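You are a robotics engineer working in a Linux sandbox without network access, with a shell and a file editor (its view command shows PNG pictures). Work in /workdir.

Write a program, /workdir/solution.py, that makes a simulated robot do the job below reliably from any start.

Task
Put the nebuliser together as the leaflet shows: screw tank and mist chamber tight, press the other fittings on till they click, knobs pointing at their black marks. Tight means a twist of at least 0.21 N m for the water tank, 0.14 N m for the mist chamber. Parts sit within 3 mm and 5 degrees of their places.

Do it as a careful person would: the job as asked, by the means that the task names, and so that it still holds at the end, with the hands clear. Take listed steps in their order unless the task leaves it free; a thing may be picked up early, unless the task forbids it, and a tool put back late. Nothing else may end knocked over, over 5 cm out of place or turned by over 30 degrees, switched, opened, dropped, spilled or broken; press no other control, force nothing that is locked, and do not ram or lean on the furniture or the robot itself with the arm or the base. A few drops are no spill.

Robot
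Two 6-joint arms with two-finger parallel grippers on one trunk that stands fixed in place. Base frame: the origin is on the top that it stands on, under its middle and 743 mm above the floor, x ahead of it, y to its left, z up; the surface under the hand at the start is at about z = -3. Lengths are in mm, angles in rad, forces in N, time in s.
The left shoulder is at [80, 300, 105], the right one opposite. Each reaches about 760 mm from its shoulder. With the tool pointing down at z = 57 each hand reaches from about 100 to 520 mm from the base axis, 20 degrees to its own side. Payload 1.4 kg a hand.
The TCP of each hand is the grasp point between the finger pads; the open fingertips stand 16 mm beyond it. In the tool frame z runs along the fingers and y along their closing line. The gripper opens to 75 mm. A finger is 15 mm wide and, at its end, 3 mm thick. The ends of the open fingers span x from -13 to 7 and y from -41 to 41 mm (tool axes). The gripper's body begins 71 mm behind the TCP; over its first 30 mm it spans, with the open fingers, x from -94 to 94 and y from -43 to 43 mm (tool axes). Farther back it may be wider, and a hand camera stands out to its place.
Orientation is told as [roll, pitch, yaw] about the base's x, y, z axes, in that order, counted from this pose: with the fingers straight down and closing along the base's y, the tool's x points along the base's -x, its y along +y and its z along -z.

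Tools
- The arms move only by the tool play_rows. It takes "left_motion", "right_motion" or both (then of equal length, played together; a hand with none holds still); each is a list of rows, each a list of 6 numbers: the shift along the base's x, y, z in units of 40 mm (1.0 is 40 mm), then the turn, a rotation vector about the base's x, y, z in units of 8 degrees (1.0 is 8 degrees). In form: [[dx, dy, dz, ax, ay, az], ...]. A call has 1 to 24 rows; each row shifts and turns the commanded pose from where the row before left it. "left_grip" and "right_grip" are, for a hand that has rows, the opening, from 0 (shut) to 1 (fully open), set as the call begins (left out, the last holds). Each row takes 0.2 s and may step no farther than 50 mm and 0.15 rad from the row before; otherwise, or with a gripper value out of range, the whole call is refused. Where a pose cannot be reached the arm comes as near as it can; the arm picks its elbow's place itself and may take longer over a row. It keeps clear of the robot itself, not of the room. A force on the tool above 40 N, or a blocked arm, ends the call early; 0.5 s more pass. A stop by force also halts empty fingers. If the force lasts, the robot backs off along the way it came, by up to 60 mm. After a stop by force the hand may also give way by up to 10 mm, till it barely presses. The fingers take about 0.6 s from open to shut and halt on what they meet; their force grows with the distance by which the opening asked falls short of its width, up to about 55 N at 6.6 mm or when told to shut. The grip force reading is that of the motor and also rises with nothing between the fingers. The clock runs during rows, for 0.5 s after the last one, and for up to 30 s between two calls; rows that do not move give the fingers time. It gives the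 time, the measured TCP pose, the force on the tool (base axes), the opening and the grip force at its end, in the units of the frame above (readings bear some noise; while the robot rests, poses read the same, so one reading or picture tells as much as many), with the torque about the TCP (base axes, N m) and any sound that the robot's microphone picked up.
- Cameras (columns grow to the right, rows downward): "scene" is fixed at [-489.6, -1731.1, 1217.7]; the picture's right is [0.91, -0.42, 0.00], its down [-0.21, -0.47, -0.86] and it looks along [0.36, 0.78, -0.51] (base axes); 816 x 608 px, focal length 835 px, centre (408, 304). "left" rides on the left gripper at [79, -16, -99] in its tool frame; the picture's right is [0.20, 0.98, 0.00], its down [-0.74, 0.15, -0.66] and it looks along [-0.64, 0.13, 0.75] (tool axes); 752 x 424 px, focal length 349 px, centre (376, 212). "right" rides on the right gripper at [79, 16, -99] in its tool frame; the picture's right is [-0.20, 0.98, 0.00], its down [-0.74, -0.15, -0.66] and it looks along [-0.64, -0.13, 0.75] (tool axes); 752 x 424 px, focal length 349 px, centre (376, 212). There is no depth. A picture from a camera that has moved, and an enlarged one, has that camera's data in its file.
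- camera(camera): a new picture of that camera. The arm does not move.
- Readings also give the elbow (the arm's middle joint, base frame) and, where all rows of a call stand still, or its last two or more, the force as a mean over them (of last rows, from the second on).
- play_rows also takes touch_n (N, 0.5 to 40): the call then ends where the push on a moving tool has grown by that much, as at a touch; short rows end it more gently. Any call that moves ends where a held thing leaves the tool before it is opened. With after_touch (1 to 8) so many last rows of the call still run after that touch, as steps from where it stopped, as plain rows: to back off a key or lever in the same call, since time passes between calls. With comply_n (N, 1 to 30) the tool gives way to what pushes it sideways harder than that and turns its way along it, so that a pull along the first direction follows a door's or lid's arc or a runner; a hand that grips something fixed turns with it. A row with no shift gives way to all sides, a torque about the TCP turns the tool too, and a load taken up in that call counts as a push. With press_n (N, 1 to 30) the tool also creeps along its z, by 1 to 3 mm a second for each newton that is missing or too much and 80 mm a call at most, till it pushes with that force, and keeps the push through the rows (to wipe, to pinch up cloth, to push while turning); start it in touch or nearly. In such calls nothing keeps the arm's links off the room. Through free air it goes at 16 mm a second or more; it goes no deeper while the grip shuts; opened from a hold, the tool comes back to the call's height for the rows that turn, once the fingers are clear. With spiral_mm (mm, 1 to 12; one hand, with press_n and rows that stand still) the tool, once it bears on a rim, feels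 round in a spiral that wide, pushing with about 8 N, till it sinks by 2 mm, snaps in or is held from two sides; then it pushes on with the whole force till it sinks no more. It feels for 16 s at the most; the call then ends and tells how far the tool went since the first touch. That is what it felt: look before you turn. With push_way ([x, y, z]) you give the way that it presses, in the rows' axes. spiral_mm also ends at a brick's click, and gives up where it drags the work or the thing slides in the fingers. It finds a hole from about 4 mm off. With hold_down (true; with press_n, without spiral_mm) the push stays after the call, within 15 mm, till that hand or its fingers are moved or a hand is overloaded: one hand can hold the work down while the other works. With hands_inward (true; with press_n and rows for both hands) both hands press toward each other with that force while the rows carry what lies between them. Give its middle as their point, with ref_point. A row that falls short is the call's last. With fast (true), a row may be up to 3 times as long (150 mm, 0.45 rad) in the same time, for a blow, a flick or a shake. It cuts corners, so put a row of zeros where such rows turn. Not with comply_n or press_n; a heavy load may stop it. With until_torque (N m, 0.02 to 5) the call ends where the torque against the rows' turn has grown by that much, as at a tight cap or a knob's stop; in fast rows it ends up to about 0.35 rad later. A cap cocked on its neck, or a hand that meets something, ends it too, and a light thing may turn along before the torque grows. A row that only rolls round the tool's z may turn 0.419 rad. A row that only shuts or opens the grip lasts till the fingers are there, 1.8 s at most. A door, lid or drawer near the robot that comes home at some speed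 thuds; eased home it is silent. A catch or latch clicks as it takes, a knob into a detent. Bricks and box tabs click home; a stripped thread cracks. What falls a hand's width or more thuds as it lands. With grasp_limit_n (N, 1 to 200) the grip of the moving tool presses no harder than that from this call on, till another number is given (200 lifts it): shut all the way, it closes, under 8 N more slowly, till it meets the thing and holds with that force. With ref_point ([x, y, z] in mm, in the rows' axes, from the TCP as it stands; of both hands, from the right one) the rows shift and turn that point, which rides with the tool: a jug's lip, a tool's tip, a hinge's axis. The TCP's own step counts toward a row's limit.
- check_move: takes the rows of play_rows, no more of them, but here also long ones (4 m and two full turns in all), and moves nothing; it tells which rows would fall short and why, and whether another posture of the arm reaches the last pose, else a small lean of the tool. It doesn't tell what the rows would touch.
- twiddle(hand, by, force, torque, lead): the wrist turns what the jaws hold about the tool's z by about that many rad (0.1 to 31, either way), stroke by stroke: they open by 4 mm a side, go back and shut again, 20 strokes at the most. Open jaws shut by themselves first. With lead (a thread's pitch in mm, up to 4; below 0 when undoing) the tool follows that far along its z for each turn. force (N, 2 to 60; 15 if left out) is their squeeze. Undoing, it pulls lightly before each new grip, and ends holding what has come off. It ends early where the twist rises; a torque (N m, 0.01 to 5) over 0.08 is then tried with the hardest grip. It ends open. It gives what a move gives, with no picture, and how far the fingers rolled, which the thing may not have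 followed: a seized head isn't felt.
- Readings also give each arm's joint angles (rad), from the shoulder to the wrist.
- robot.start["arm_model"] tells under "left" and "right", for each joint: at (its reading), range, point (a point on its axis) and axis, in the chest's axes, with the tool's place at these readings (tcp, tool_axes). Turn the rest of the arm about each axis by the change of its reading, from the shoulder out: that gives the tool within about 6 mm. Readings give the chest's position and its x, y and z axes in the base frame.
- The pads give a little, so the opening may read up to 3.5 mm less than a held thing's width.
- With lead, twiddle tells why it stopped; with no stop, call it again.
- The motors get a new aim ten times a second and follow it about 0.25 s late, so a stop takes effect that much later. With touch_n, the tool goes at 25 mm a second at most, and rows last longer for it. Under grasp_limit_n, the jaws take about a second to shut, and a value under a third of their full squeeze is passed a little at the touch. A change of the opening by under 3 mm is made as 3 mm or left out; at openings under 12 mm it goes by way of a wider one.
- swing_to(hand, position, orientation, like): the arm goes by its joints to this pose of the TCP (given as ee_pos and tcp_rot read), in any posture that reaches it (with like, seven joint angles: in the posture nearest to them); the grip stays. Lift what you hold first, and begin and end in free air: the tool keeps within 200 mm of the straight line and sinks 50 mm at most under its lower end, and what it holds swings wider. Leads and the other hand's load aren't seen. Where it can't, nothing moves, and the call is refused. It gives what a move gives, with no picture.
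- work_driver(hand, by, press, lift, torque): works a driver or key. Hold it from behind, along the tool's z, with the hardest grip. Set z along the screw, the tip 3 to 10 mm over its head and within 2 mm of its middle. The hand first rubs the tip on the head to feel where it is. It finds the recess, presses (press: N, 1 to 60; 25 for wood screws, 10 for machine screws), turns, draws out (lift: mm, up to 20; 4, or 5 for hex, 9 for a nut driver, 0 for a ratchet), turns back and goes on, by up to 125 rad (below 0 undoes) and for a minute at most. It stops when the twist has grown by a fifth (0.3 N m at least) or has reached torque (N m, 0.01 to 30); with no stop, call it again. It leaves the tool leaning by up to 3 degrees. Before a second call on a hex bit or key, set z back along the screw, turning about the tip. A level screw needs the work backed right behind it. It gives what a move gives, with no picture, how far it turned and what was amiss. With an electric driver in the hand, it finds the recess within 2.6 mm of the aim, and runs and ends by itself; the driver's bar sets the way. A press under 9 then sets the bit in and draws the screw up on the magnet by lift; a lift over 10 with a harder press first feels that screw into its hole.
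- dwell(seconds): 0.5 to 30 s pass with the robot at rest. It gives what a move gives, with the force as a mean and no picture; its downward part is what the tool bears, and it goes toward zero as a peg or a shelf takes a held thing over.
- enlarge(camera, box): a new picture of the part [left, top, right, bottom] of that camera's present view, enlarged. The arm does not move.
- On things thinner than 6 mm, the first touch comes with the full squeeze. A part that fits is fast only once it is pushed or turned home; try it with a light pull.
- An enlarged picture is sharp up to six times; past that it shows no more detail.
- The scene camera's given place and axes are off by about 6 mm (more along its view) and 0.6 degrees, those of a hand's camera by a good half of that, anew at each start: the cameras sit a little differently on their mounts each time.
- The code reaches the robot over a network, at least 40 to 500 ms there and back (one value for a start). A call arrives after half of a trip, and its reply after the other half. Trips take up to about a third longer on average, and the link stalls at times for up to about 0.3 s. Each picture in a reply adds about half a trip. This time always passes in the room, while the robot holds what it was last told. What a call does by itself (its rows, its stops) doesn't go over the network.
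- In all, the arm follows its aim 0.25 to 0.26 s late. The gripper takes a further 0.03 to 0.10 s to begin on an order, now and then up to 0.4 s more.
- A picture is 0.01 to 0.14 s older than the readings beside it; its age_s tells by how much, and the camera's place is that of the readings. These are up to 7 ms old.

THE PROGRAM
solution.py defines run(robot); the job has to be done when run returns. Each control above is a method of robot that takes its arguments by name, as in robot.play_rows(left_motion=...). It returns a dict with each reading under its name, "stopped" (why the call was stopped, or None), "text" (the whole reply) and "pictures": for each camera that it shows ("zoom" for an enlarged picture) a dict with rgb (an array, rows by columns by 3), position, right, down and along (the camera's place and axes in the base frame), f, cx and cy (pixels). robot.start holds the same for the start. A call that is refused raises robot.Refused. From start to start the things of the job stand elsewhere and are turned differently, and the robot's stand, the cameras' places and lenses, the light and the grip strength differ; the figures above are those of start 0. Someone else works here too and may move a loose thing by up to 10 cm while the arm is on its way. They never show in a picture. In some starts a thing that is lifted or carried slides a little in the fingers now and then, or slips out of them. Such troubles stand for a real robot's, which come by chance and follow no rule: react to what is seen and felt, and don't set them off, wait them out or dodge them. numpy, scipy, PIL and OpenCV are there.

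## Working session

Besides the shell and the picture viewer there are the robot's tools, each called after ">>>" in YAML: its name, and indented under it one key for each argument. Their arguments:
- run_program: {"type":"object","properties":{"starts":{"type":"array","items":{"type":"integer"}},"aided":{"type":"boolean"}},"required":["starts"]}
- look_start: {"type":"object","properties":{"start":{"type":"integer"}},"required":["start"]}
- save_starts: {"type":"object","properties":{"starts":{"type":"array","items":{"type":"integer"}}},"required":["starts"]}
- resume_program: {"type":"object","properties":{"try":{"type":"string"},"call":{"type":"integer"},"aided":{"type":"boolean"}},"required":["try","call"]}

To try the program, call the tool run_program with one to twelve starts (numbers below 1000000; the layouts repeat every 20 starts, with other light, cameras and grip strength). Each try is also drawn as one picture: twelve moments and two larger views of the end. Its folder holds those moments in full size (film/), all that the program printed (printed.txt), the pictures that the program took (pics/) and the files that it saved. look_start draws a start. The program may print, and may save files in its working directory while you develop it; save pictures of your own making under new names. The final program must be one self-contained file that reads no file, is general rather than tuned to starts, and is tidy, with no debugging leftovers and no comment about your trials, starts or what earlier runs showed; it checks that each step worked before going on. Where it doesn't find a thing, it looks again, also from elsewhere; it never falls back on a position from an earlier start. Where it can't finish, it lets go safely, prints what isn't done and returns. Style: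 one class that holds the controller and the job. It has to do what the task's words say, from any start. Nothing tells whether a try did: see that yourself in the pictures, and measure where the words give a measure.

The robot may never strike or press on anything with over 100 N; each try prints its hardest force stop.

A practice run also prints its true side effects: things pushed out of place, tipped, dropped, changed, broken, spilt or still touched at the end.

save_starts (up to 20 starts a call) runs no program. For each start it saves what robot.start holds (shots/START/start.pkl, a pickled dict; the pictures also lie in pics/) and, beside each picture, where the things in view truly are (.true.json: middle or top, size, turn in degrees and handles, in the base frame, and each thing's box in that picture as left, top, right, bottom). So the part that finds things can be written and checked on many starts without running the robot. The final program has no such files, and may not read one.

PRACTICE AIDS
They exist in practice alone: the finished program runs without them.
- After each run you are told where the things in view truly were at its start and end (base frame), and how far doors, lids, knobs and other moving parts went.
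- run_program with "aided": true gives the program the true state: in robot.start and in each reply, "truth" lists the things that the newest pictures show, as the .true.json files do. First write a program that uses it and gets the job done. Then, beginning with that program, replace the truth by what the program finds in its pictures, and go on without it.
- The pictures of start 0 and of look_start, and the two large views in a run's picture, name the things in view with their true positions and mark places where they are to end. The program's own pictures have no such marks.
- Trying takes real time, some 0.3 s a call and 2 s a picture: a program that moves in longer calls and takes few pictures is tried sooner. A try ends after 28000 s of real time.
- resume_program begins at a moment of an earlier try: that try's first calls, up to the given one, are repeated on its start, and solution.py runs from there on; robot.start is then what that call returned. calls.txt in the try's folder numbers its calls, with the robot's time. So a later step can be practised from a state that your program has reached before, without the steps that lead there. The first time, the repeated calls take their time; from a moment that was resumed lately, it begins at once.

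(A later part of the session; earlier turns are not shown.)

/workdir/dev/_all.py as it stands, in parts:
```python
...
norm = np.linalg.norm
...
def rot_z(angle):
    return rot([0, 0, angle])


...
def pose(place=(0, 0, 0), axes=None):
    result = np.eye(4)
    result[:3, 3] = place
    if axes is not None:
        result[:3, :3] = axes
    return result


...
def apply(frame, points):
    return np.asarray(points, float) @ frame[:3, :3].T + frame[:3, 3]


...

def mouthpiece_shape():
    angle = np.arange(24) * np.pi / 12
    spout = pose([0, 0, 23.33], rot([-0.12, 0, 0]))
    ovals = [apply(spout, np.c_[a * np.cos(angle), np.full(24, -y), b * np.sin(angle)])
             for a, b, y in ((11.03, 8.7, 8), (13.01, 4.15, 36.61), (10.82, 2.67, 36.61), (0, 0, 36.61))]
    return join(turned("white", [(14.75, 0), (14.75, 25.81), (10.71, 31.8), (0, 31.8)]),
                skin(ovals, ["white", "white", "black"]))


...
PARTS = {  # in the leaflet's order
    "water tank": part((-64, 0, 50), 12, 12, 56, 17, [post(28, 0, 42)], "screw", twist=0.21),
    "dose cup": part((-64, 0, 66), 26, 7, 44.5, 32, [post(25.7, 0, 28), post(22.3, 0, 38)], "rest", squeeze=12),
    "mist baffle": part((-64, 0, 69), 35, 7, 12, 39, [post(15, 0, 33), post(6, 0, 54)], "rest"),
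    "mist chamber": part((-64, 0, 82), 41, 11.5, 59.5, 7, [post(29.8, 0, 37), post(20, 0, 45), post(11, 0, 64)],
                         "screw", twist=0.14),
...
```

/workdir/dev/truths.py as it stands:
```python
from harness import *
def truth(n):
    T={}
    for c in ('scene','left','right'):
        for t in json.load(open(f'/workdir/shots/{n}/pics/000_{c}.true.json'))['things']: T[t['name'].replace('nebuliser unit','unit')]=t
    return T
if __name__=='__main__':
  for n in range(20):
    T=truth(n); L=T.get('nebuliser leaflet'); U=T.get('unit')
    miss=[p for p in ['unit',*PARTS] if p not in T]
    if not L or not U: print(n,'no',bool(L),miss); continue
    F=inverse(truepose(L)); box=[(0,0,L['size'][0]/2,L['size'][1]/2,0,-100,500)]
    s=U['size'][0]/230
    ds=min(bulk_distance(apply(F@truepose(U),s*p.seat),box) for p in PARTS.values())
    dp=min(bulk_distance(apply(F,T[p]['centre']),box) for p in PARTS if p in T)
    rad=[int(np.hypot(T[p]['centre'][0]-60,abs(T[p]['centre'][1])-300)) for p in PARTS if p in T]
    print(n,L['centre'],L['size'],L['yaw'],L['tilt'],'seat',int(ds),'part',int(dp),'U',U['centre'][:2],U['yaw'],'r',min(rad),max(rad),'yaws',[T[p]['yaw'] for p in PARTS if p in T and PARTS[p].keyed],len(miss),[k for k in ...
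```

View /workdir/runs/041_start106/film.png

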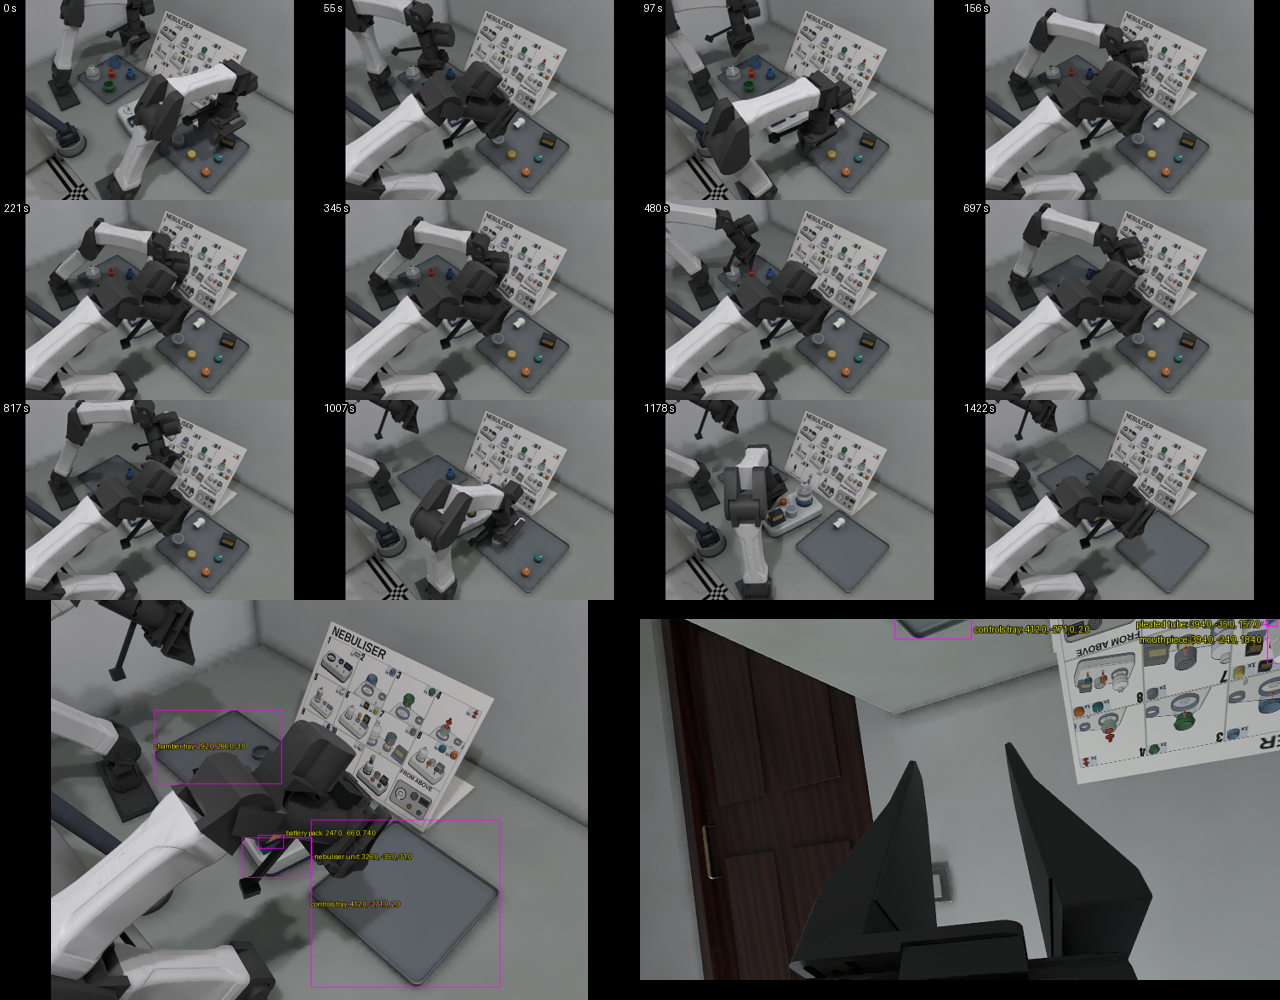

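```bash
cd /workdir/dev; export OMP_NUM_THREADS=1 OPENBLAS_NUM_THREADS=1; cat > chk41.py <<'E'
from full import *
from truths import truth
D={100:"306 -33 28 91|cup 307 -92 76|baffle 307 -92 86|tank 307 -92 63|chamber 307 -92 103|tube 307 -92 140|mouthpiece 317 -92 163 91|cover 278 -22 58|battery 277 37 67 91|timer 337 -21 52 91|mist_knob 336 38 52 91",
101:"282 45 33 -2|cup 215 47 87|baffle 215 48 98|tank 215 48 72|chamber 215 48 117|tube 215 48 158|mouthpiece 215 37 185 -2|cover 296 76 67|battery 362 73 76 -2|timer 293 9 60 -1|mist_knob 359 7 60 -2",
102:"258 79 33 49|cup 212 27 88|baffle 211 27 100|tank 212 27 73|chamber 212 27 119|tube 212 27 162|mouthpiece 221 19 189 49|cover 242 109 67|battery 288 161 77 49|timer 294 64 60 49|mist_knob 339 116 60 49",
103:"310 61 26 -160|cup 370 82 78|baffle 369 82 88|tank 370 82 64|chamber 370 82 107|tube 370 82 146|mouthpiece 367 92 171 -160|cover 309 28 59|battery 249 7 67 -160|timer 288 88 52 -161|mist_knob 228 67 52 -161",
104:"308 30 30 -15|cup 247 46 81|baffle 248 47 92|chamber 247 47 110|tube 247 47 149|mouthpiece 244 36 174 -15|cover 328 56 62|battery 389 39 71 -15|timer 311 -6 55 -14|mist_knob 372 -22 55 -15",
105:"287 173 27 101|cup 300 107 81|baffle 299 108 93|chamber 300 107 112|tube 300 107 154|mouthpiece 311 109 181 102|battery 241 246 71 101|timer 320 192 54 101|mist_knob 307 259 54 101",
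106:"326 -35 31 180|cup 394 -35 85|baffle 394 -36 96|chamber 394 -35 115|tube 394 -35 157|mouthpiece 394 -24 184 180|battery 247 -66 74 180",
107:"252 5 32 -40|cup 202 45 84|baffle 203 45 95|tank 202 46 70|chamber 202 46 114|tube 202 46 153|mouthpiece 195 38 179 -40|cover 280 20 65|battery 330 -21 74 -40|timer 239 -30 58 -40|mist_knob 289 -71 58 -40",
108:"323 77 32 72|cup 303 15 84|baffle 303 16 95|tank 303 15 70|chamber 303 15 113|tube 303 15 153|mouthpiece 313 12 179 73|cover 298 98 64|battery 318 159 73 73|timer 359 78 58 72|mist_knob 379 139 58 72",
109:"323 18 33 -3|cup 260 21 84|baffle 260 21 95|tank 259 21 70|chamber 259 21 113|tube 259 21 152|mouthpiece 259 11 177 -3|cover 336 47 65|battery 399 44 74 -3|timer 333 -16 58 -3|mist_knob 396 -19 58 -3"}
def check(D):
  for s,t in D.items():
    T=truth(s%20); u=T['unit'] if 'unit' in T else T['nebuliser unit']; k=u['size'][0]/230
    it=t.split('|'); x,y,z,w=map(float,it[0].split()); U=pose([x,y,z-34*k],rot_z(np.radians(w))); out=[]
    for e in it[1:]:
        n,*v=e.split(); n=[p for p in PARTS if n.replace('_',' ') in p][0]; v=list(map(float,v))
        c=apply(U,k*(PARTS[n].seat+[0,-10.6*(n=='mouthpiece'),PARTS[n].height/2]))
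        out.append((norm(c-v[:3]),abs(v[3]-w) if len(v)>3 else 0,n))
    print(s,'worst mm %.1f (%s)'%(max(out)[0],max(out)[2]),'worst deg',max(o[1] for o in out))
if __name__=='__main__': check(D)
E
python chk41.py
python - <<'E'
import glob,cv2,numpy as np
ims=[]
for s in range(100,110):
    f=sorted(glob.glob(f'/workdir/runs/041_start{s}/pics/*_left.png')+glob.glob(f'/workdir/runs/041_start{s}/pics/*_right.png'))[-1]
    im=cv2.imread(f); im=(255*np.clip(im/200,0,1)**.7).astype(np.uint8); cv2.putText(im,str(s),(8,24),0,0.8,(0,255,255),2); ims.append(im)
cv2.imwrite('/tmp/end41.png',np.vstack([np.hstack(ims[i:i+2]) for i in range(0,10,2)]))
E
```

```text
100 worst mm 1.0 (battery pack) worst deg 0
101 worst mm 1.2 (mist chamber) worst deg 1.0
102 worst mm 2.0 (mist baffle) worst deg 0
103 worst mm 1.6 (mist chamber) worst deg 1.0
104 worst mm 1.5 (mist baffle) worst deg 1.0
105 worst mm 1.7 (mist baffle) worst deg 1.0
106 worst mm 1.2 (mist baffle) worst deg 0
107 worst mm 1.7 (dose cup) worst deg 0
108 worst mm 0.9 (water tank) worst deg 1.0
109 worst mm 1.0 (mist chamber) worst deg 0
```

View /tmp/end41.png

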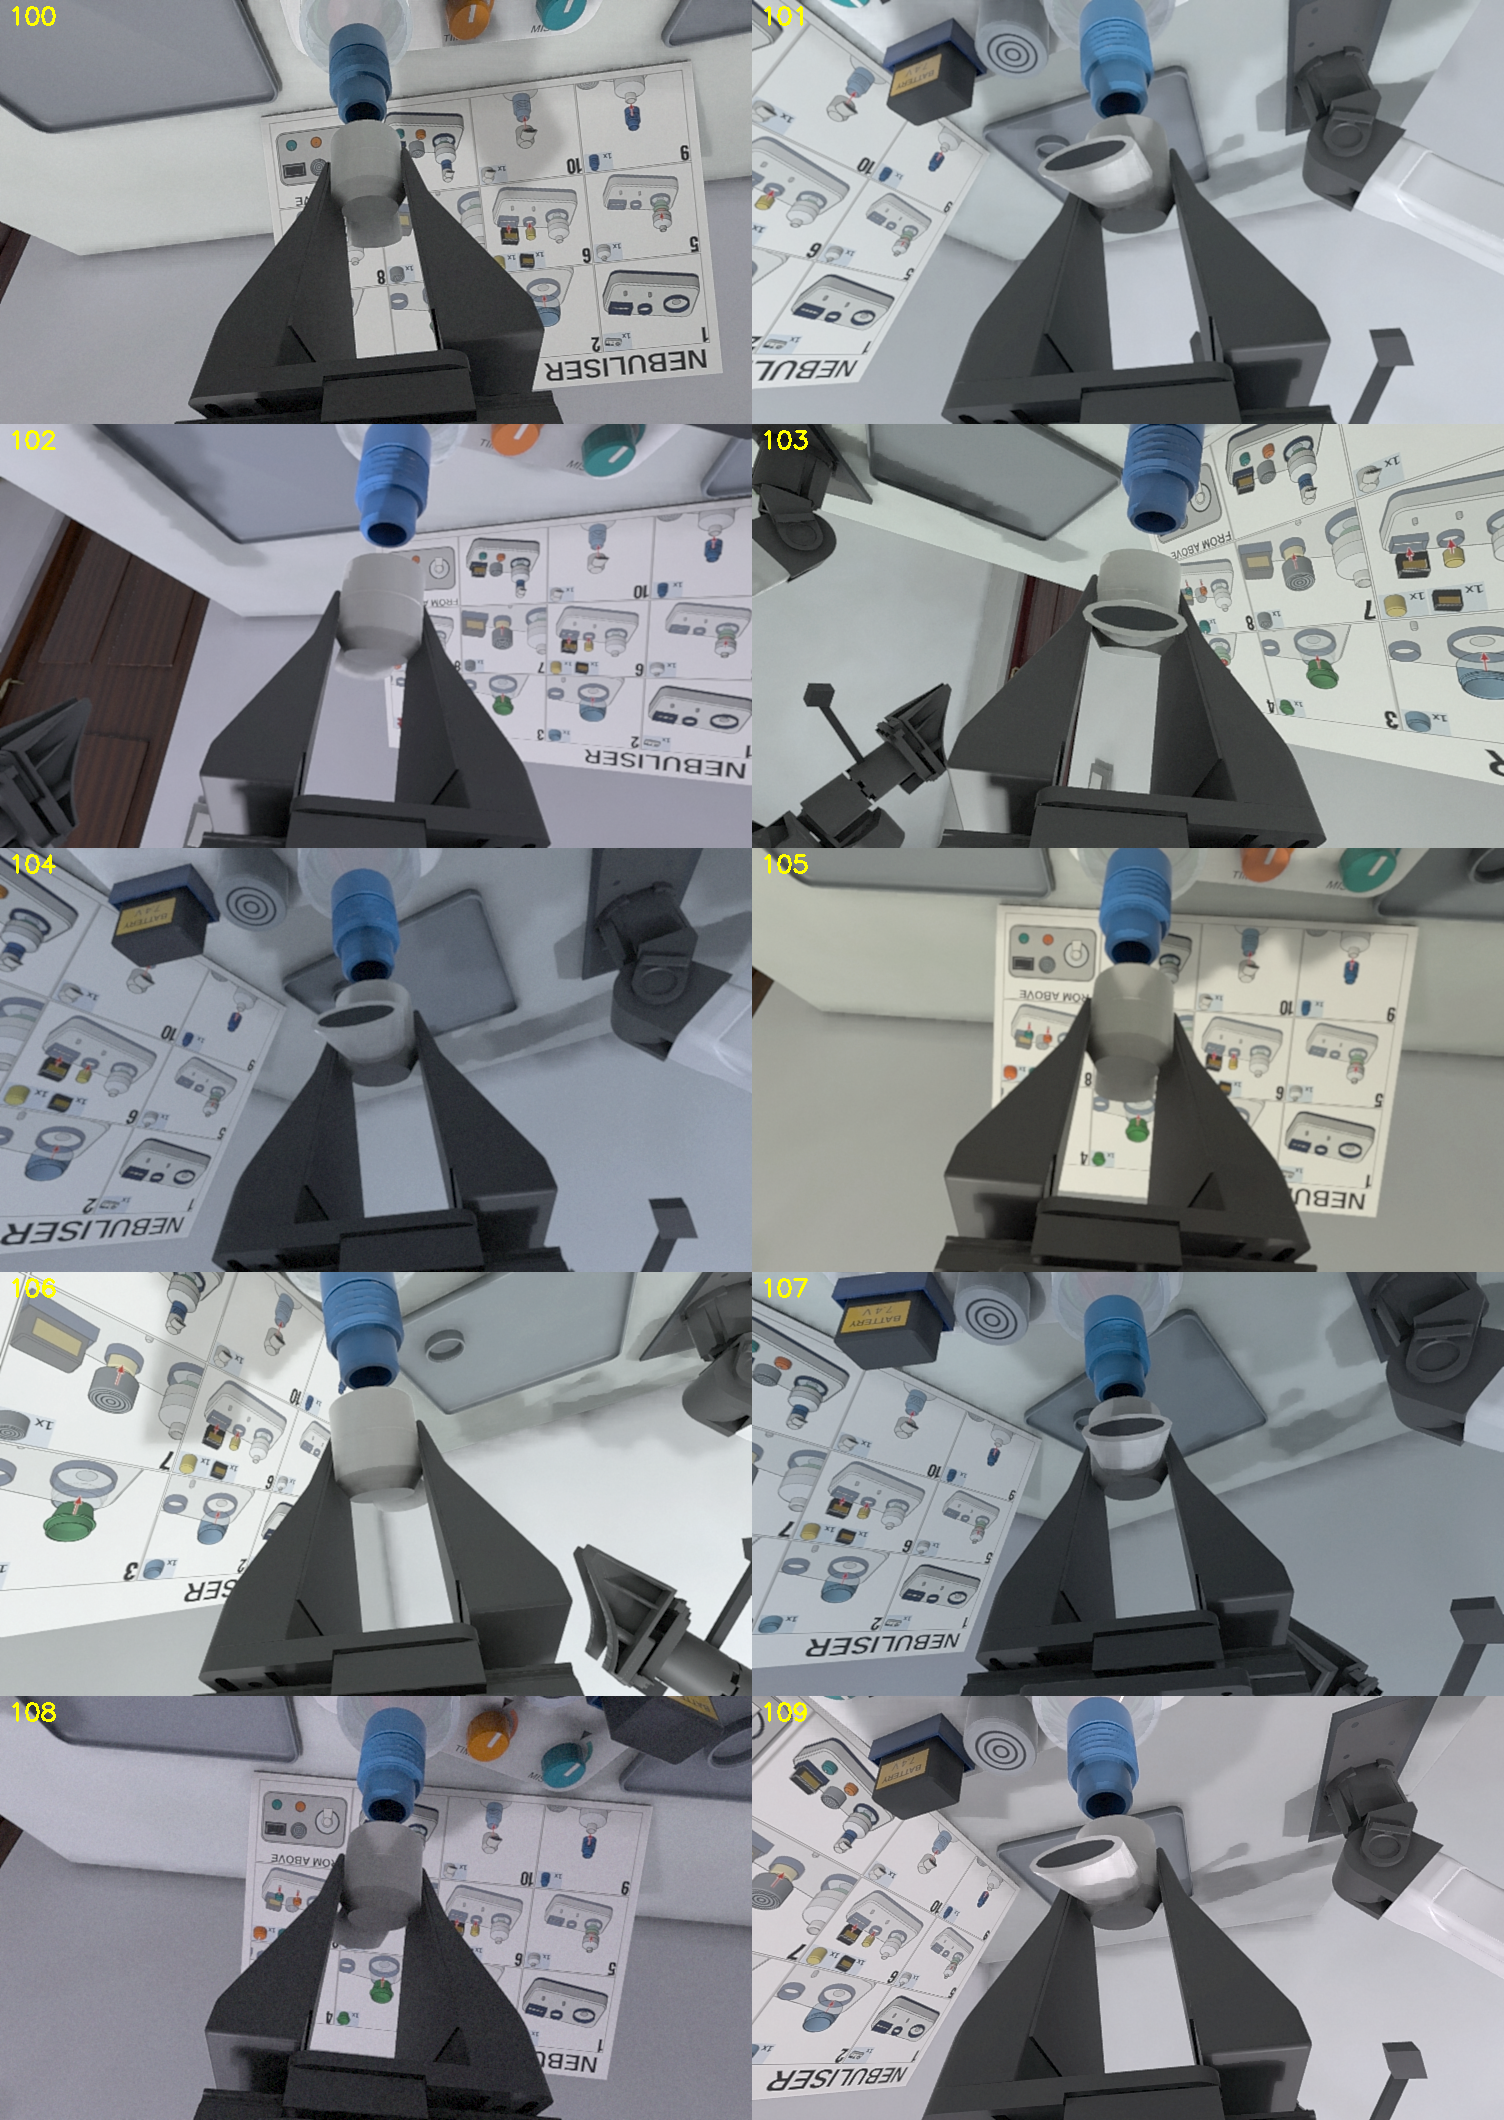

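```bash
cd /workdir; python - <<'E'
import glob,cv2,numpy as np
ims=[]
for s in (105,106):
    fs=sorted(glob.glob(f'/workdir/runs/041_start{s}/pics/*_left.png')+glob.glob(f'/workdir/runs/041_start{s}/pics/*_right.png'))
    for f in fs[-6:-1]+[sorted(glob.glob(f'/workdir/runs/041_start{s}/film/*'))[-2]]:
        im=cv2.imread(f)
        if 'film' in f: im=im[150:510,88:728]
        im=cv2.resize(im,(564,318)); im=(255*np.clip(im/200,0,1)**.7).astype(np.uint8); cv2.putText(im,f'{s} {f.split("/")[-1]}',(8,24),0,0.6,(0,255,255),2); ims.append(im)
cv2.imwrite('/tmp/hid41.png',np.vstack([np.hstack(ims[i:i+3]) for i in range(0,12,3)]))
E
```

```text
(no output)
```

View /tmp/hid41.png

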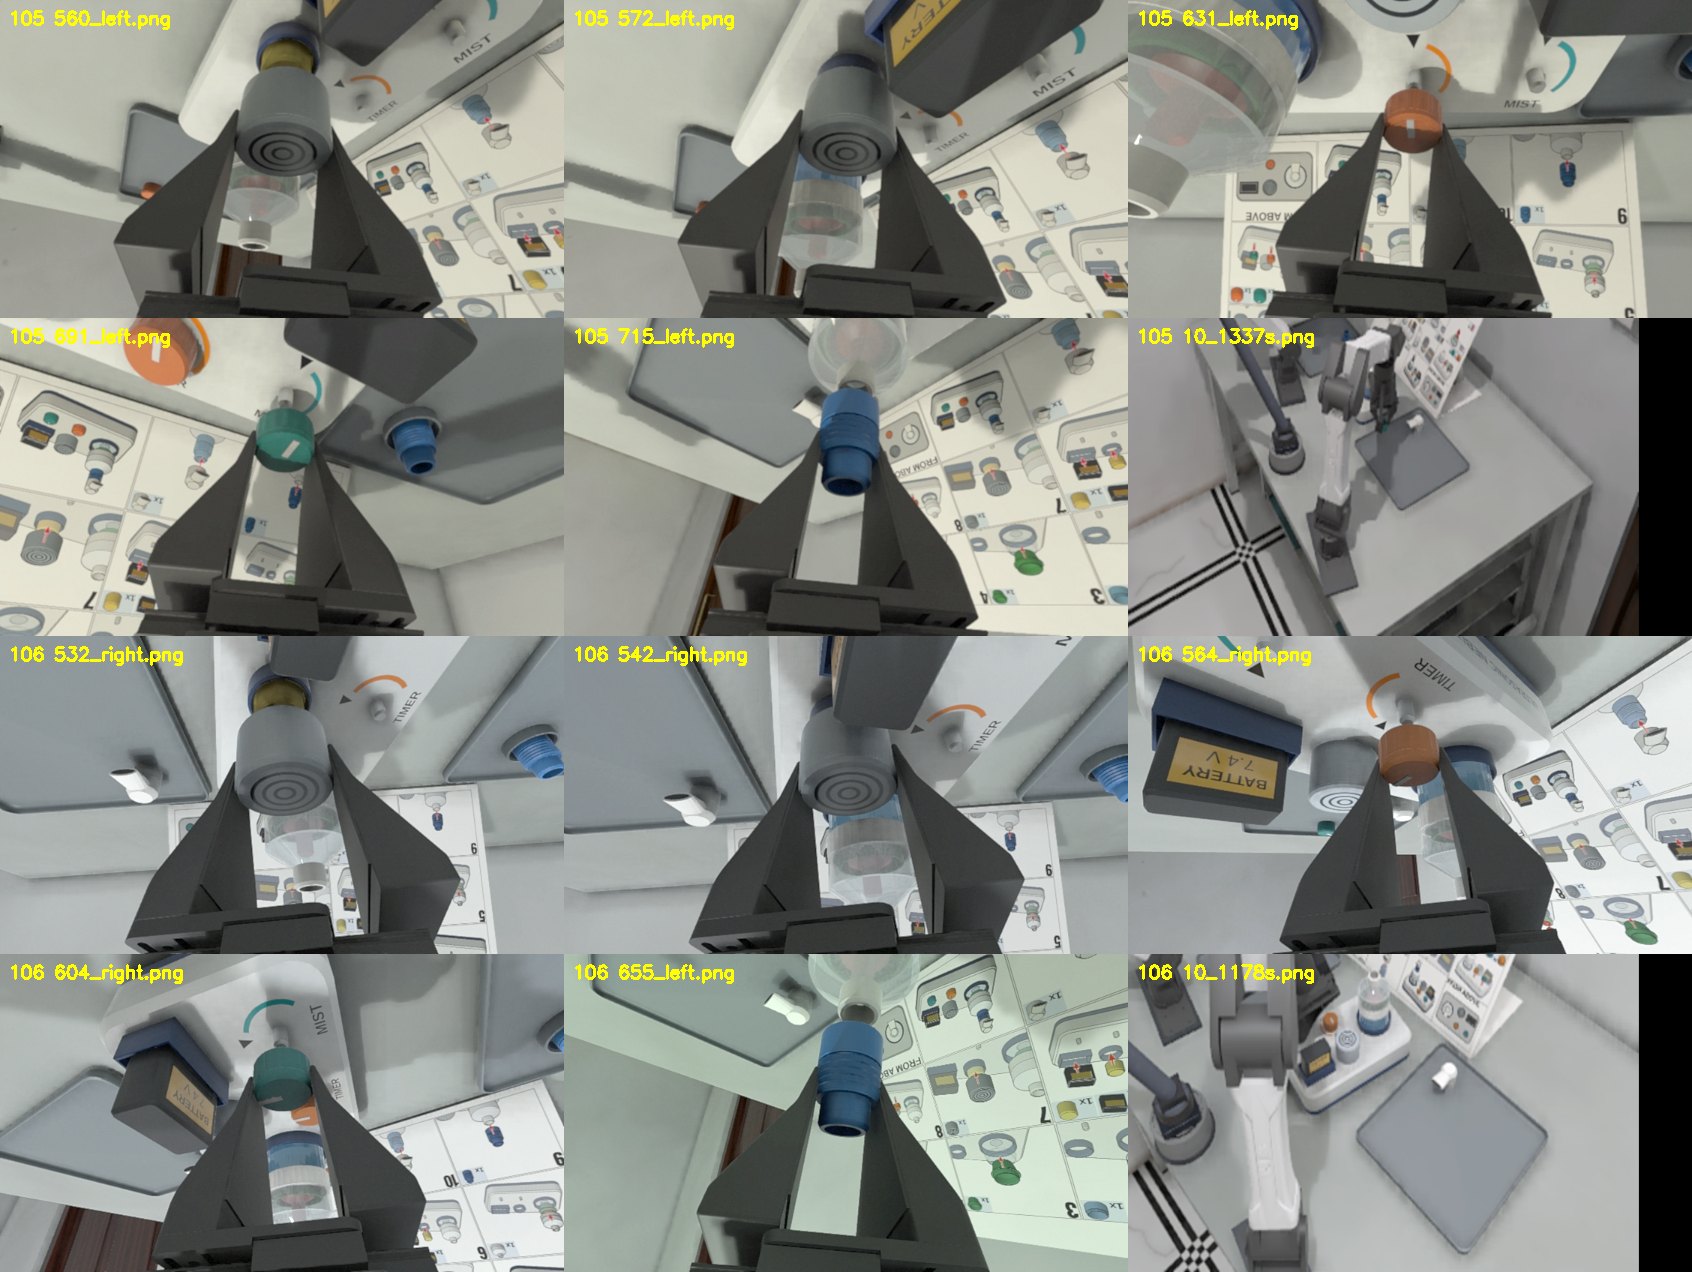

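>>> run_program:
  starts: [110,111,112,113,114,115,116,117,118,119]

```text
start 110: the program ran to its end; ended at 1184 s after 598 calls; force stops 0; side effects: none; picture: runs/042_start110/film.png
truly, at the start (base frame, mm): nebuliser unit middle [263.0, 63.0, 25.0], turned 34.0 degrees; dose cup middle [225.0, 268.0, 14.0], turned -88.0 degrees; mist baffle middle [285.0, 332.0, 22.0], turned -88.0 degrees; air filter middle [241.0, -225.0, 9.0], turned -88.0 degrees; water tank middle [344.0, 390.0, 16.0], turned -88.0 degrees; mist chamber middle [221.0, 391.0, 27.0], turned -88.0 degrees; pleated tube middle [348.0, 272.0, 17.0], turned -88.0 degrees; mouthpiece middle [362.0, -154.0, 11.0], turned -88.0 degrees; battery pack middle [375.0, -277.0, 20.0], turned -68.0 degrees; timer knob middle [231.0, -297.0, 3.0], turned -63.0 degrees; mist knob middle [303.0, -293.0, 3.0], turned -123.0 degrees; chamber tray middle [285.0, 327.0, -2.0], turned -88.0 degrees; controls tray middle [303.0, -223.0, -3.0], turned -88.0 degrees; nebuliser leaflet middle [534.0, 69.0, 123.0], turned -89.0 degrees
truly, at the end (base frame, mm): nebuliser unit middle [262.0, 63.0, 25.0], turned 34.0 degrees; dose cup middle [208.0, 26.0, 78.0], turned -179.0 degrees; mist baffle middle [209.0, 25.0, 89.0], turned 179.0 degrees; water tank middle [208.0, 26.0, 63.0], turned -149.0 degrees; mist chamber middle [208.0, 26.0, 108.0], turned -101.0 degrees; pleated tube middle [208.0, 26.0, 148.0], turned -152.0 degrees; mouthpiece middle [214.0, 17.0, 174.0], turned 35.0 degrees; filter cover middle [255.0, 95.0, 58.0], turned -69.0 degrees; battery pack middle [310.0, 132.0, 68.0], turned 34.0 degrees; timer knob middle [292.0, 41.0, 51.0], turned 34.0 degrees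; mist knob middle [346.0, 78.0, 51.0], turned 35.0 degrees; chamber tray middle [285.0, 327.0, -2.0], turned -88.0 degrees; controls tray middle [303.0, -223.0, -3.0], turned -88.0 degrees; nebuliser leaflet middle [534.0, 69.0, 123.0], turned -89.0 degrees

start 111: the program ran to its end; ended at 2201 s after 1067 calls; force stops 0; side effects: none; picture: runs/042_start111/film.png
truly, at the start (base frame, mm): nebuliser unit middle [351.0, 107.0, 24.0], turned 68.0 degrees; dose cup middle [352.0, 365.0, 13.0], turned -101.0 degrees; mist baffle middle [419.0, 410.0, 21.0], turned -101.0 degrees; air filter middle [217.0, -161.0, 8.0], turned -100.0 degrees; water tank middle [485.0, 451.0, 15.0], turned -101.0 degrees; mist chamber middle [374.0, 477.0, 25.0], turned -101.0 degrees; pleated tube middle [465.0, 343.0, 16.0], turned -101.0 degrees; mouthpiece middle [350.0, -117.0, 10.0], turned -100.0 degrees; filter cover middle [239.0, -92.0, 10.0], turned -100.0 degrees; battery pack middle [336.0, -241.0, 19.0], turned -80.0 degrees; timer knob middle [192.0, -230.0, 3.0], turned -75.0 degrees; mist knob middle [263.0, -241.0, 3.0], turned -135.0 degrees; chamber tray middle [418.0, 406.0, -1.0], turned -101.0 degrees; controls tray middle [277.0, -172.0, -3.0], turned -100.0 degrees; nebuliser leaflet middle [579.0, 37.0, 124.0], turned -104.0 degrees
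truly, at the end (base frame, mm): nebuliser unit middle [349.0, 108.0, 24.0], turned 66.0 degrees; dose cup middle [325.0, 53.0, 72.0], turned -162.0 degrees; mist baffle middle [325.0, 54.0, 83.0], turned -170.0 degrees; water tank middle [325.0, 53.0, 59.0], turned -173.0 degrees; mist chamber middle [325.0, 53.0, 100.0], turned 53.0 degrees; pleated tube middle [325.0, 53.0, 138.0], turned -146.0 degrees; mouthpiece middle [440.0, 477.0, 8.0], turned 69.0 degrees; filter cover middle [328.0, 130.0, 54.0], turned -116.0 degrees; battery pack middle [352.0, 186.0, 63.0], turned 67.0 degrees; timer knob middle [384.0, 106.0, 48.0], turned 66.0 degrees; mist knob middle [408.0, 162.0, 48.0], turned 66.0 degrees; controls tray middle [277.0, -172.0, -3.0], turned -100.0 degrees; chamber tray middle [418.0, 406.0, -1.0], turned -101.0 degrees; nebuliser leaflet middle [579.0, 37.0, 124.0], turned -104.0 degrees
mouthpiece: the mouthpiece has slid in the fingers
mouthpiece: the mouthpiece isn't where it was
mouthpiece: not found: mouthpiece
mouthpiece: not found: mouthpiece
mouthpiece: not found: mouthpiece
mouthpiece: not found: mouthpiece
mouthpiece: not found: mouthpiece
Stopped: the mouthpiece can't be fitted. Not fitted: mouthpiece.

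start 112: the program ran to its end; ended at 1310 s after 614 calls; force stops 0; side effects: none; picture: runs/042_start112/film.png
truly, at the start (base frame, mm): nebuliser unit middle [307.0, 53.0, 29.0], turned -20.0 degrees; dose cup middle [320.0, 289.0, 17.0], turned -99.0 degrees; mist baffle middle [392.0, 342.0, 26.0], turned -99.0 degrees; water tank middle [464.0, 389.0, 19.0], turned -99.0 degrees; mist chamber middle [340.0, 414.0, 31.0], turned -99.0 degrees; pleated tube middle [445.0, 270.0, 21.0], turned -99.0 degrees; mouthpiece middle [372.0, -154.0, 14.0], turned -99.0 degrees; filter cover middle [269.0, -132.0, 14.0], turned -99.0 degrees; battery pack middle [362.0, -269.0, 23.0], turned -79.0 degrees; timer knob middle [227.0, -263.0, 7.0], turned -74.0 degrees; mist knob middle [294.0, -271.0, 7.0], turned -134.0 degrees; chamber tray middle [392.0, 337.0, 2.0], turned -99.0 degrees; controls tray middle [306.0, -207.0, 0.0], turned -99.0 degrees; nebuliser leaflet middle [592.0, 41.0, 126.0], turned -97.0 degrees
truly, at the end (base frame, mm): nebuliser unit middle [307.0, 53.0, 29.0], turned -20.0 degrees; dose cup middle [244.0, 76.0, 83.0], turned -155.0 degrees; mist baffle middle [244.0, 76.0, 95.0], turned -155.0 degrees; water tank middle [244.0, 76.0, 68.0], turned -106.0 degrees; mist chamber middle [244.0, 76.0, 114.0], turned -19.0 degrees; pleated tube middle [244.0, 76.0, 155.0], turned -140.0 degrees; mouthpiece middle [240.0, 65.0, 184.0], turned -20.0 degrees; filter cover middle [330.0, 78.0, 63.0], turned -66.0 degrees; battery pack middle [393.0, 56.0, 72.0], turned -20.0 degrees; timer knob middle [307.0, 15.0, 56.0], turned -19.0 degrees; mist knob middle [370.0, -8.0, 56.0], turned -20.0 degrees; controls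 tray middle [306.0, -207.0, 0.0], turned -99.0 degrees; chamber tray middle [392.0, 337.0, 2.0], turned -99.0 degrees
mouthpiece: the mouthpiece isn't where it was

start 113: the program ran to its end; ended at 1236 s after 614 calls; force stops 0; side effects: none; picture: runs/042_start113/film.png
truly, at the start (base frame, mm): nebuliser unit middle [330.0, 126.0, 27.0], turned 45.0 degrees; dose cup middle [327.0, 365.0, 17.0], turned -112.0 degrees; mist baffle middle [401.0, 396.0, 25.0], turned -112.0 degrees; air filter middle [234.0, -158.0, 12.0], turned -102.0 degrees; water tank middle [472.0, 422.0, 19.0], turned -112.0 degrees; mist chamber middle [370.0, 469.0, 29.0], turned -112.0 degrees; pleated tube middle [431.0, 322.0, 20.0], turned -112.0 degrees; mouthpiece middle [357.0, -120.0, 15.0], turned -102.0 degrees; filter cover middle [256.0, -95.0, 14.0], turned -102.0 degrees; battery pack middle [342.0, -233.0, 23.0], turned -82.0 degrees; timer knob middle [209.0, -221.0, 8.0], turned -77.0 degrees; mist knob middle [275.0, -232.0, 8.0], turned -137.0 degrees; chamber tray middle [399.0, 391.0, 3.0], turned -112.0 degrees; controls tray middle [289.0, -169.0, 2.0], turned -102.0 degrees; nebuliser leaflet middle [581.0, 56.0, 128.0], turned -101.0 degrees
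truly, at the end (base frame, mm): nebuliser unit middle [328.0, 126.0, 27.0], turned 43.0 degrees; dose cup middle [284.0, 85.0, 76.0], turned -175.0 degrees; mist baffle middle [283.0, 85.0, 86.0], turned -157.0 degrees; water tank middle [284.0, 85.0, 63.0], turned -116.0 degrees; mist chamber middle [284.0, 85.0, 103.0], turned 83.0 degrees; pleated tube middle [284.0, 85.0, 140.0], turned -159.0 degrees; mouthpiece middle [291.0, 78.0, 164.0], turned 45.0 degrees; filter cover middle [317.0, 155.0, 58.0], turned -6.0 degrees; battery pack middle [361.0, 196.0, 66.0], turned 43.0 degrees; timer knob middle [358.0, 111.0, 52.0], turned 44.0 degrees; mist knob middle [402.0, 152.0, 52.0], turned 44.0 degrees; controls tray middle [289.0, -169.0, 2.0], turned -102.0 degrees; chamber tray middle [399.0, 391.0, 3.0], turned -112.0 degrees; nebuliser leaflet middle [581.0, 56.0, 128.0], turned -101.0 degrees

start 114: the program ran to its end; ended at 1497 s after 795 calls; force stops 0; side effects: none; picture: runs/042_start114/film.png
truly, at the start (base frame, mm): nebuliser unit middle [271.0, 37.0, 30.0], turned 172.0 degrees; dose cup middle [206.0, 258.0, 19.0], turned -79.0 degrees; mist baffle middle [252.0, 328.0, 27.0], turned -79.0 degrees; air filter middle [294.0, -262.0, 14.0], turned -80.0 degrees; water tank middle [299.0, 393.0, 21.0], turned -79.0 degrees; mist chamber middle [182.0, 374.0, 32.0], turned -79.0 degrees; pleated tube middle [321.0, 282.0, 22.0], turned -79.0 degrees; mouthpiece middle [408.0, -172.0, 16.0], turned -80.0 degrees; filter cover middle [292.0, -187.0, 16.0], turned -80.0 degrees; battery pack middle [439.0, -297.0, 25.0], turned -60.0 degrees; timer knob middle [294.0, -338.0, 9.0], turned -55.0 degrees; mist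 knob middle [368.0, -323.0, 9.0], turned -115.0 degrees; controls tray middle [357.0, -251.0, 3.0], turned -80.0 degrees; chamber tray middle [253.0, 323.0, 4.0], turned -79.0 degrees; nebuliser leaflet middle [546.0, 61.0, 129.0], turned -80.0 degrees
truly, at the end (base frame, mm): nebuliser unit middle [272.0, 40.0, 30.0], turned 171.0 degrees; dose cup middle [335.0, 30.0, 80.0], turned -72.0 degrees; mist baffle middle [336.0, 29.0, 91.0], turned -171.0 degrees; mist chamber middle [334.0, 30.0, 109.0], turned -15.0 degrees; pleated tube middle [334.0, 30.0, 148.0], turned -140.0 degrees; mouthpiece middle [336.0, 40.0, 173.0], turned 170.0 degrees; timer knob middle [266.0, 74.0, 55.0], turned 170.0 degrees; mist knob middle [204.0, 84.0, 55.0], turned 171.0 degrees; chamber tray middle [253.0, 323.0, 4.0], turned -79.0 degrees; controls tray middle [357.0, -251.0, 3.0], turned -80.0 degrees; nebuliser leaflet middle [546.0, 61.0, 129.0], turned -80.0 degrees
dose cup: the dose cup isn't where it was

start 115: the program ran to its end; ended at 1586 s after 682 calls; force stops 0; side effects: none; picture: runs/042_start115/film.png
truly, at the start (base frame, mm): nebuliser unit middle [298.0, 93.0, 26.0], turned 161.0 degrees; dose cup middle [345.0, 335.0, 15.0], turned -96.0 degrees; mist baffle middle [407.0, 384.0, 23.0], turned -96.0 degrees; air filter middle [216.0, -176.0, 11.0], turned -103.0 degrees; water tank middle [468.0, 429.0, 17.0], turned -96.0 degrees; mist chamber middle [358.0, 446.0, 27.0], turned -96.0 degrees; pleated tube middle [456.0, 323.0, 19.0], turned -96.0 degrees; mouthpiece middle [350.0, -138.0, 13.0], turned -103.0 degrees; filter cover middle [242.0, -109.0, 13.0], turned -103.0 degrees; battery pack middle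 [332.0, -260.0, 21.0], turned -83.0 degrees; mist knob middle [259.0, -257.0, 6.0], turned -138.0 degrees; chamber tray middle [406.0, 380.0, 1.0], turned -96.0 degrees; controls tray middle [276.0, -190.0, 0.0], turned -103.0 degrees; nebuliser leaflet middle [571.0, 25.0, 127.0], turned -103.0 degrees
truly, at the end (base frame, mm): nebuliser unit middle [218.0, 81.0, 26.0], turned 155.0 degrees; dose cup middle [272.0, 57.0, 73.0], turned -157.0 degrees; mist baffle middle [271.0, 57.0, 83.0], turned -167.0 degrees; mist chamber middle [272.0, 57.0, 100.0], turned 56.0 degrees; pleated tube middle [272.0, 57.0, 137.0], turned -144.0 degrees; mouthpiece middle [276.0, 65.0, 160.0], turned 155.0 degrees; filter cover middle [196.0, 61.0, 55.0], turned -52.0 degrees; battery pack middle [142.0, 86.0, 64.0], turned 156.0 degrees; timer knob middle [221.0, 115.0, 49.0], turned 155.0 degrees; mist knob middle [167.0, 140.0, 49.0], turned 154.0 degrees; chamber tray middle [406.0, 380.0, 1.0], turned -96.0 degrees; controls tray middle [276.0, -190.0, 0.0], turned -103.0 degrees

start 116: the program ran to its end; ended at 1230 s after 571 calls; force stops 0; side effects: none; picture: runs/042_start116/film.png
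truly, at the start (base frame, mm): nebuliser unit middle [317.0, 2.0, 28.0], turned 169.0 degrees; dose cup middle [305.0, 222.0, 18.0], turned -99.0 degrees; mist baffle middle [371.0, 269.0, 25.0], turned -99.0 degrees; air filter middle [236.0, -286.0, 13.0], turned -96.0 degrees; water tank middle [437.0, 312.0, 20.0], turned -99.0 degrees; mist chamber middle [324.0, 336.0, 30.0], turned -99.0 degrees; pleated tube middle [419.0, 203.0, 21.0], turned -99.0 degrees; mouthpiece middle [366.0, -233.0, 15.0], turned -96.0 degrees; filter cover middle [255.0, -216.0, 15.0], turned -96.0 degrees; battery pack middle [361.0, -357.0, 24.0], turned -76.0 degrees; timer knob middle [216.0, -356.0, 8.0], turned -71.0 degrees; mist knob middle [288.0, -362.0, 8.0], turned -131.0 degrees; chamber tray middle [370.0, 265.0, 3.0], turned -99.0 degrees; controls tray middle [298.0, -293.0, 2.0], turned -96.0 degrees; nebuliser leaflet middle [575.0, -20.0, 128.0], turned -98.0 degrees
truly, at the end (base frame, mm): nebuliser unit middle [318.0, 3.0, 28.0], turned 168.0 degrees; dose cup middle [377.0, -9.0, 78.0], turned -134.0 degrees; mist baffle middle [376.0, -8.0, 88.0], turned -142.0 degrees; water tank middle [378.0, -10.0, 64.0], turned -109.0 degrees; mist chamber middle [378.0, -10.0, 106.0], turned 106.0 degrees; pleated tube middle [378.0, -10.0, 144.0], turned -126.0 degrees; mouthpiece middle [380.0, 0.0, 168.0], turned 167.0 degrees; filter cover middle [300.0, -22.0, 59.0], turned -79.0 degrees; battery pack middle [240.0, -9.0, 68.0], turned 168.0 degrees; timer knob middle [313.0, 38.0, 53.0], turned 167.0 degrees; controls tray middle [298.0, -293.0, 2.0], turned -96.0 degrees; chamber tray middle [370.0, 265.0, 3.0], turned -99.0 degrees

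start 117: the program ran to its end; ended at 1523 s after 680 calls; force stops 0; side effects: none; picture: runs/042_start117/film.png
truly, at the start (base frame, mm): nebuliser unit middle [257.0, 3.0, 31.0], turned -167.0 degrees; dose cup middle [234.0, 207.0, 21.0], turned -78.0 degrees; mist baffle middle [277.0, 275.0, 28.0], turned -78.0 degrees; air filter middle [354.0, -285.0, 16.0], turned -73.0 degrees; water tank middle [321.0, 338.0, 23.0], turned -78.0 degrees; mist chamber middle [209.0, 319.0, 33.0], turned -78.0 degrees; pleated tube middle [345.0, 232.0, 24.0], turned -78.0 degrees; mouthpiece middle [446.0, -190.0, 18.0], turned -73.0 degrees; filter cover middle [343.0, -217.0, 18.0], turned -73.0 degrees; battery pack middle [488.0, -299.0, 26.0], turned -53.0 degrees; timer knob middle [363.0, -353.0, 11.0], turned -48.0 degrees; mist knob middle [427.0, -331.0, 11.0], turned -108.0 degrees; controls tray middle [410.0, -267.0, 5.0], turned -73.0 degrees; chamber tray middle [278.0, 271.0, 6.0], turned -78.0 degrees; nebuliser leaflet middle [542.0, 141.0, 131.0], turned -77.0 degrees
truly, at the end (base frame, mm): nebuliser unit middle [258.0, 5.0, 31.0], turned -167.0 degrees; dose cup middle [317.0, 18.0, 80.0], turned -131.0 degrees; mist baffle middle [316.0, 19.0, 90.0], turned -147.0 degrees; water tank middle [317.0, 18.0, 67.0], turned 175.0 degrees; mist chamber middle [317.0, 18.0, 108.0], turned -23.0 degrees; pleated tube middle [317.0, 18.0, 145.0], turned -117.0 degrees; mouthpiece middle [315.0, 28.0, 169.0], turned -168.0 degrees; filter cover middle [253.0, -25.0, 62.0], turned -52.0 degrees; battery pack middle [193.0, -39.0, 70.0], turned -167.0 degrees; timer knob middle [240.0, 34.0, 55.0], turned -168.0 degrees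; mist knob middle [180.0, 20.0, 55.0], turned -168.0 degrees; chamber tray middle [278.0, 271.0, 6.0], turned -78.0 degrees; controls tray middle [410.0, -267.0, 5.0], turned -73.0 degrees; nebuliser leaflet middle [542.0, 141.0, 131.0], turned -77.0 degrees

start 118: the program ran to its end; ended at 1436 s after 774 calls; force stops 0; side effects: none; picture: runs/042_start118/film.png
truly, at the start (base frame, mm): nebuliser unit middle [261.0, -18.0, 26.0], turned 38.0 degrees; dose cup middle [218.0, 240.0, 16.0], turned -76.0 degrees; mist baffle middle [260.0, 309.0, 23.0], turned -76.0 degrees; air filter middle [318.0, -264.0, 11.0], turned -78.0 degrees; water tank middle [303.0, 373.0, 17.0], turned -76.0 degrees; mist chamber middle [192.0, 351.0, 28.0], turned -76.0 degrees; pleated tube middle [329.0, 267.0, 19.0], turned -76.0 degrees; mouthpiece middle [420.0, -178.0, 13.0], turned -78.0 degrees; filter cover middle [314.0, -195.0, 13.0], turned -78.0 degrees; battery pack middle [452.0, -292.0, 21.0], turned -58.0 degrees; timer knob middle [321.0, -334.0, 6.0], turned -53.0 degrees; mist knob middle [387.0, -318.0, 6.0], turned -113.0 degrees; controls tray middle [376.0, -252.0, 0.0], turned -78.0 degrees; chamber tray middle [261.0, 304.0, 1.0], turned -76.0 degrees; nebuliser leaflet middle [548.0, 97.0, 126.0], turned -76.0 degrees
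truly, at the end (base frame, mm): nebuliser unit middle [259.0, -19.0, 26.0], turned 37.0 degrees; dose cup middle [210.0, -55.0, 75.0], turned -164.0 degrees; mist baffle middle [209.0, -55.0, 85.0], turned -167.0 degrees; water tank middle [211.0, -56.0, 61.0], turned 153.0 degrees; mist chamber middle [211.0, -56.0, 102.0], turned -116.0 degrees; pleated tube middle [210.0, -56.0, 140.0], turned -151.0 degrees; mouthpiece middle [217.0, -64.0, 164.0], turned 39.0 degrees; filter cover middle [251.0, 10.0, 57.0], turned -50.0 degrees; battery pack middle [299.0, 47.0, 65.0], turned 38.0 degrees; timer knob middle [287.0, -38.0, 50.0], turned 38.0 degrees; mist knob middle [336.0, -1.0, 50.0], turned 37.0 degrees; chamber tray middle [261.0, 304.0, 1.0], turned -76.0 degrees; controls tray middle [376.0, -252.0, 0.0], turned -78.0 degrees; nebuliser leaflet middle [548.0, 97.0, 126.0], turned -76.0 degrees
mist chamber: the left arm was stopped (out of reach)
mouthpiece: the mouthpiece has slid in the fingers

start 119: the program ran to its end; ended at 1228 s after 584 calls; force stops 0; side effects: none; picture: runs/042_start119/film.png
truly, at the start (base frame, mm): nebuliser unit middle [277.0, -107.0, 24.0], turned 49.0 degrees; dose cup middle [214.0, 127.0, 14.0], turned -78.0 degrees; mist baffle middle [260.0, 197.0, 21.0], turned -78.0 degrees; air filter middle [326.0, -384.0, 9.0], turned -77.0 degrees; water tank middle [307.0, 262.0, 16.0], turned -78.0 degrees; mist chamber middle [190.0, 243.0, 26.0], turned -78.0 degrees; pleated tube middle [329.0, 151.0, 17.0], turned -78.0 degrees; mouthpiece middle [428.0, -295.0, 11.0], turned -77.0 degrees; filter cover middle [321.0, -314.0, 11.0], turned -77.0 degrees; battery pack middle [463.0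, -409.0, 20.0], turned -57.0 degrees; timer knob middle [330.0, -455.0, 4.0], turned -52.0 degrees; mist knob middle [398.0, -437.0, 4.0], turned -112.0 degrees; controls tray middle [385.0, -371.0, -2.0], turned -77.0 degrees; chamber tray middle [261.0, 192.0, -1.0], turned -78.0 degrees; nebuliser leaflet middle [557.0, -50.0, 124.0], turned -77.0 degrees
truly, at the end (base frame, mm): nebuliser unit middle [276.0, -107.0, 24.0], turned 48.0 degrees; dose cup middle [234.0, -153.0, 75.0], turned -122.0 degrees; mist baffle middle [233.0, -153.0, 86.0], turned -151.0 degrees; water tank middle [234.0, -154.0, 61.0], turned -141.0 degrees; mist chamber middle [234.0, -154.0, 104.0], turned 20.0 degrees; pleated tube middle [234.0, -154.0, 142.0], turned -97.0 degrees; mouthpiece middle [242.0, -160.0, 168.0], turned 49.0 degrees; filter cover middle [262.0, -78.0, 56.0], turned -19.0 degrees; battery pack middle [304.0, -31.0, 65.0], turned 48.0 degrees; timer knob middle [309.0, -120.0, 50.0], turned 49.0 degrees; mist knob middle [350.0, -73.0, 50.0], turned 51.0 degrees; chamber tray middle [261.0, 192.0, -1.0], turned -78.0 degrees; controls tray middle [385.0, -371.0, -2.0], turned -77.0 degrees
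```

```bash
cd /workdir; ls runs/042_start111/pics/*.png | sed 's/.*\///; s/.png//' | awk -F_ '$1>560' | tr '\n' ' ' | cut -c1-1500
```

```text
1000_zoom 1004_right 1005_zoom 1008_left 1009_zoom 1013_right 1014_zoom 1015_zoom 1016_zoom 1019_left 1020_zoom 1023_right 1028_left 1029_zoom 1030_zoom 1031_zoom 1036_right 1039_left 1042_right 1049_left 1051_left 1052_zoom 1056_right 1057_zoom 1058_zoom 1061_left 1062_zoom 1063_zoom 1066_right 1067_zoom 1068_zoom 1071_left 1072_zoom 1075_right 1079_left 1084_right 1088_left 1092_right 1093_zoom 1096_left 1097_zoom 1101_right 1102_zoom 1105_left 1108_right 1109_zoom 1113_left 1114_zoom 1115_zoom 1120_right 1121_zoom 1124_left 1127_right 564_zoom 567_zoom 577_zoom 582_zoom 588_zoom 592_zoom 599_zoom 602_zoom 603_left 608_zoom 617_zoom 619_zoom 625_zoom 628_zoom 629_left 634_zoom 645_zoom 647_zoom 653_zoom 655_zoom 662_zoom 666_zoom 672_zoom 674_zoom 675_left 678_zoom 683_zoom 686_zoom 689_zoom 699_left 701_zoom 703_zoom 709_left 711_zoom 713_zoom 714_left 716_left 717_zoom 721_right 724_left 727_right 728_zoom 731_left 735_right 739_left 743_right 747_left 748_zoom 752_right 753_zoom 756_left 760_right 761_zoom 762_zoom 765_left 769_right 773_left 774_zoom 775_zoom 780_right 781_zoom 784_left 787_right 794_left 796_left 797_zoom 801_right 802_zoom 803_zoom 807_left 808_zoom 811_right 812_zoom 813_zoom 816_left 819_right 823_left 827_right 828_zoom 832_left 833_zoom 837_right 840_left 845_right 846_zoom 849_left 852_right 853_zoom 857_left 858_zoom 859_zoom 860_zoom 865_right 868_left 871_right 878_left 880_left 881_zoom 885_right 886_zoom 887_zoom 891_left 894_right 895_zoom 
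```

```bash
cd /workdir; cat > dev/sh.py <<'E'
import sys,glob,cv2,numpy as np
run=sys.argv[1]; ims=[]
for n in sys.argv[2:]:
    f=glob.glob(f'/workdir/runs/{run}/pics/{int(n):03d}_*.png')[0]
    im=cv2.resize(cv2.imread(f),(500,282),interpolation=cv2.INTER_AREA); im=(255*np.clip(im/200,0,1)**.7).astype(np.uint8); cv2.putText(im,f.split("/")[-1],(8,24),0,0.6,(0,255,255),2); ims.append(im)
while len(ims)%3: ims.append(0*ims[0])
cv2.imwrite('/tmp/sh.png',np.vstack([np.hstack(ims[i:i+3]) for i in range(0,len(ims),3)]))
E
python dev/sh.py 042_start111 647 653 655 662 666 672 674 678 683 686 689 699 701 703 709 711 713 714
```

```text
(no output)
```

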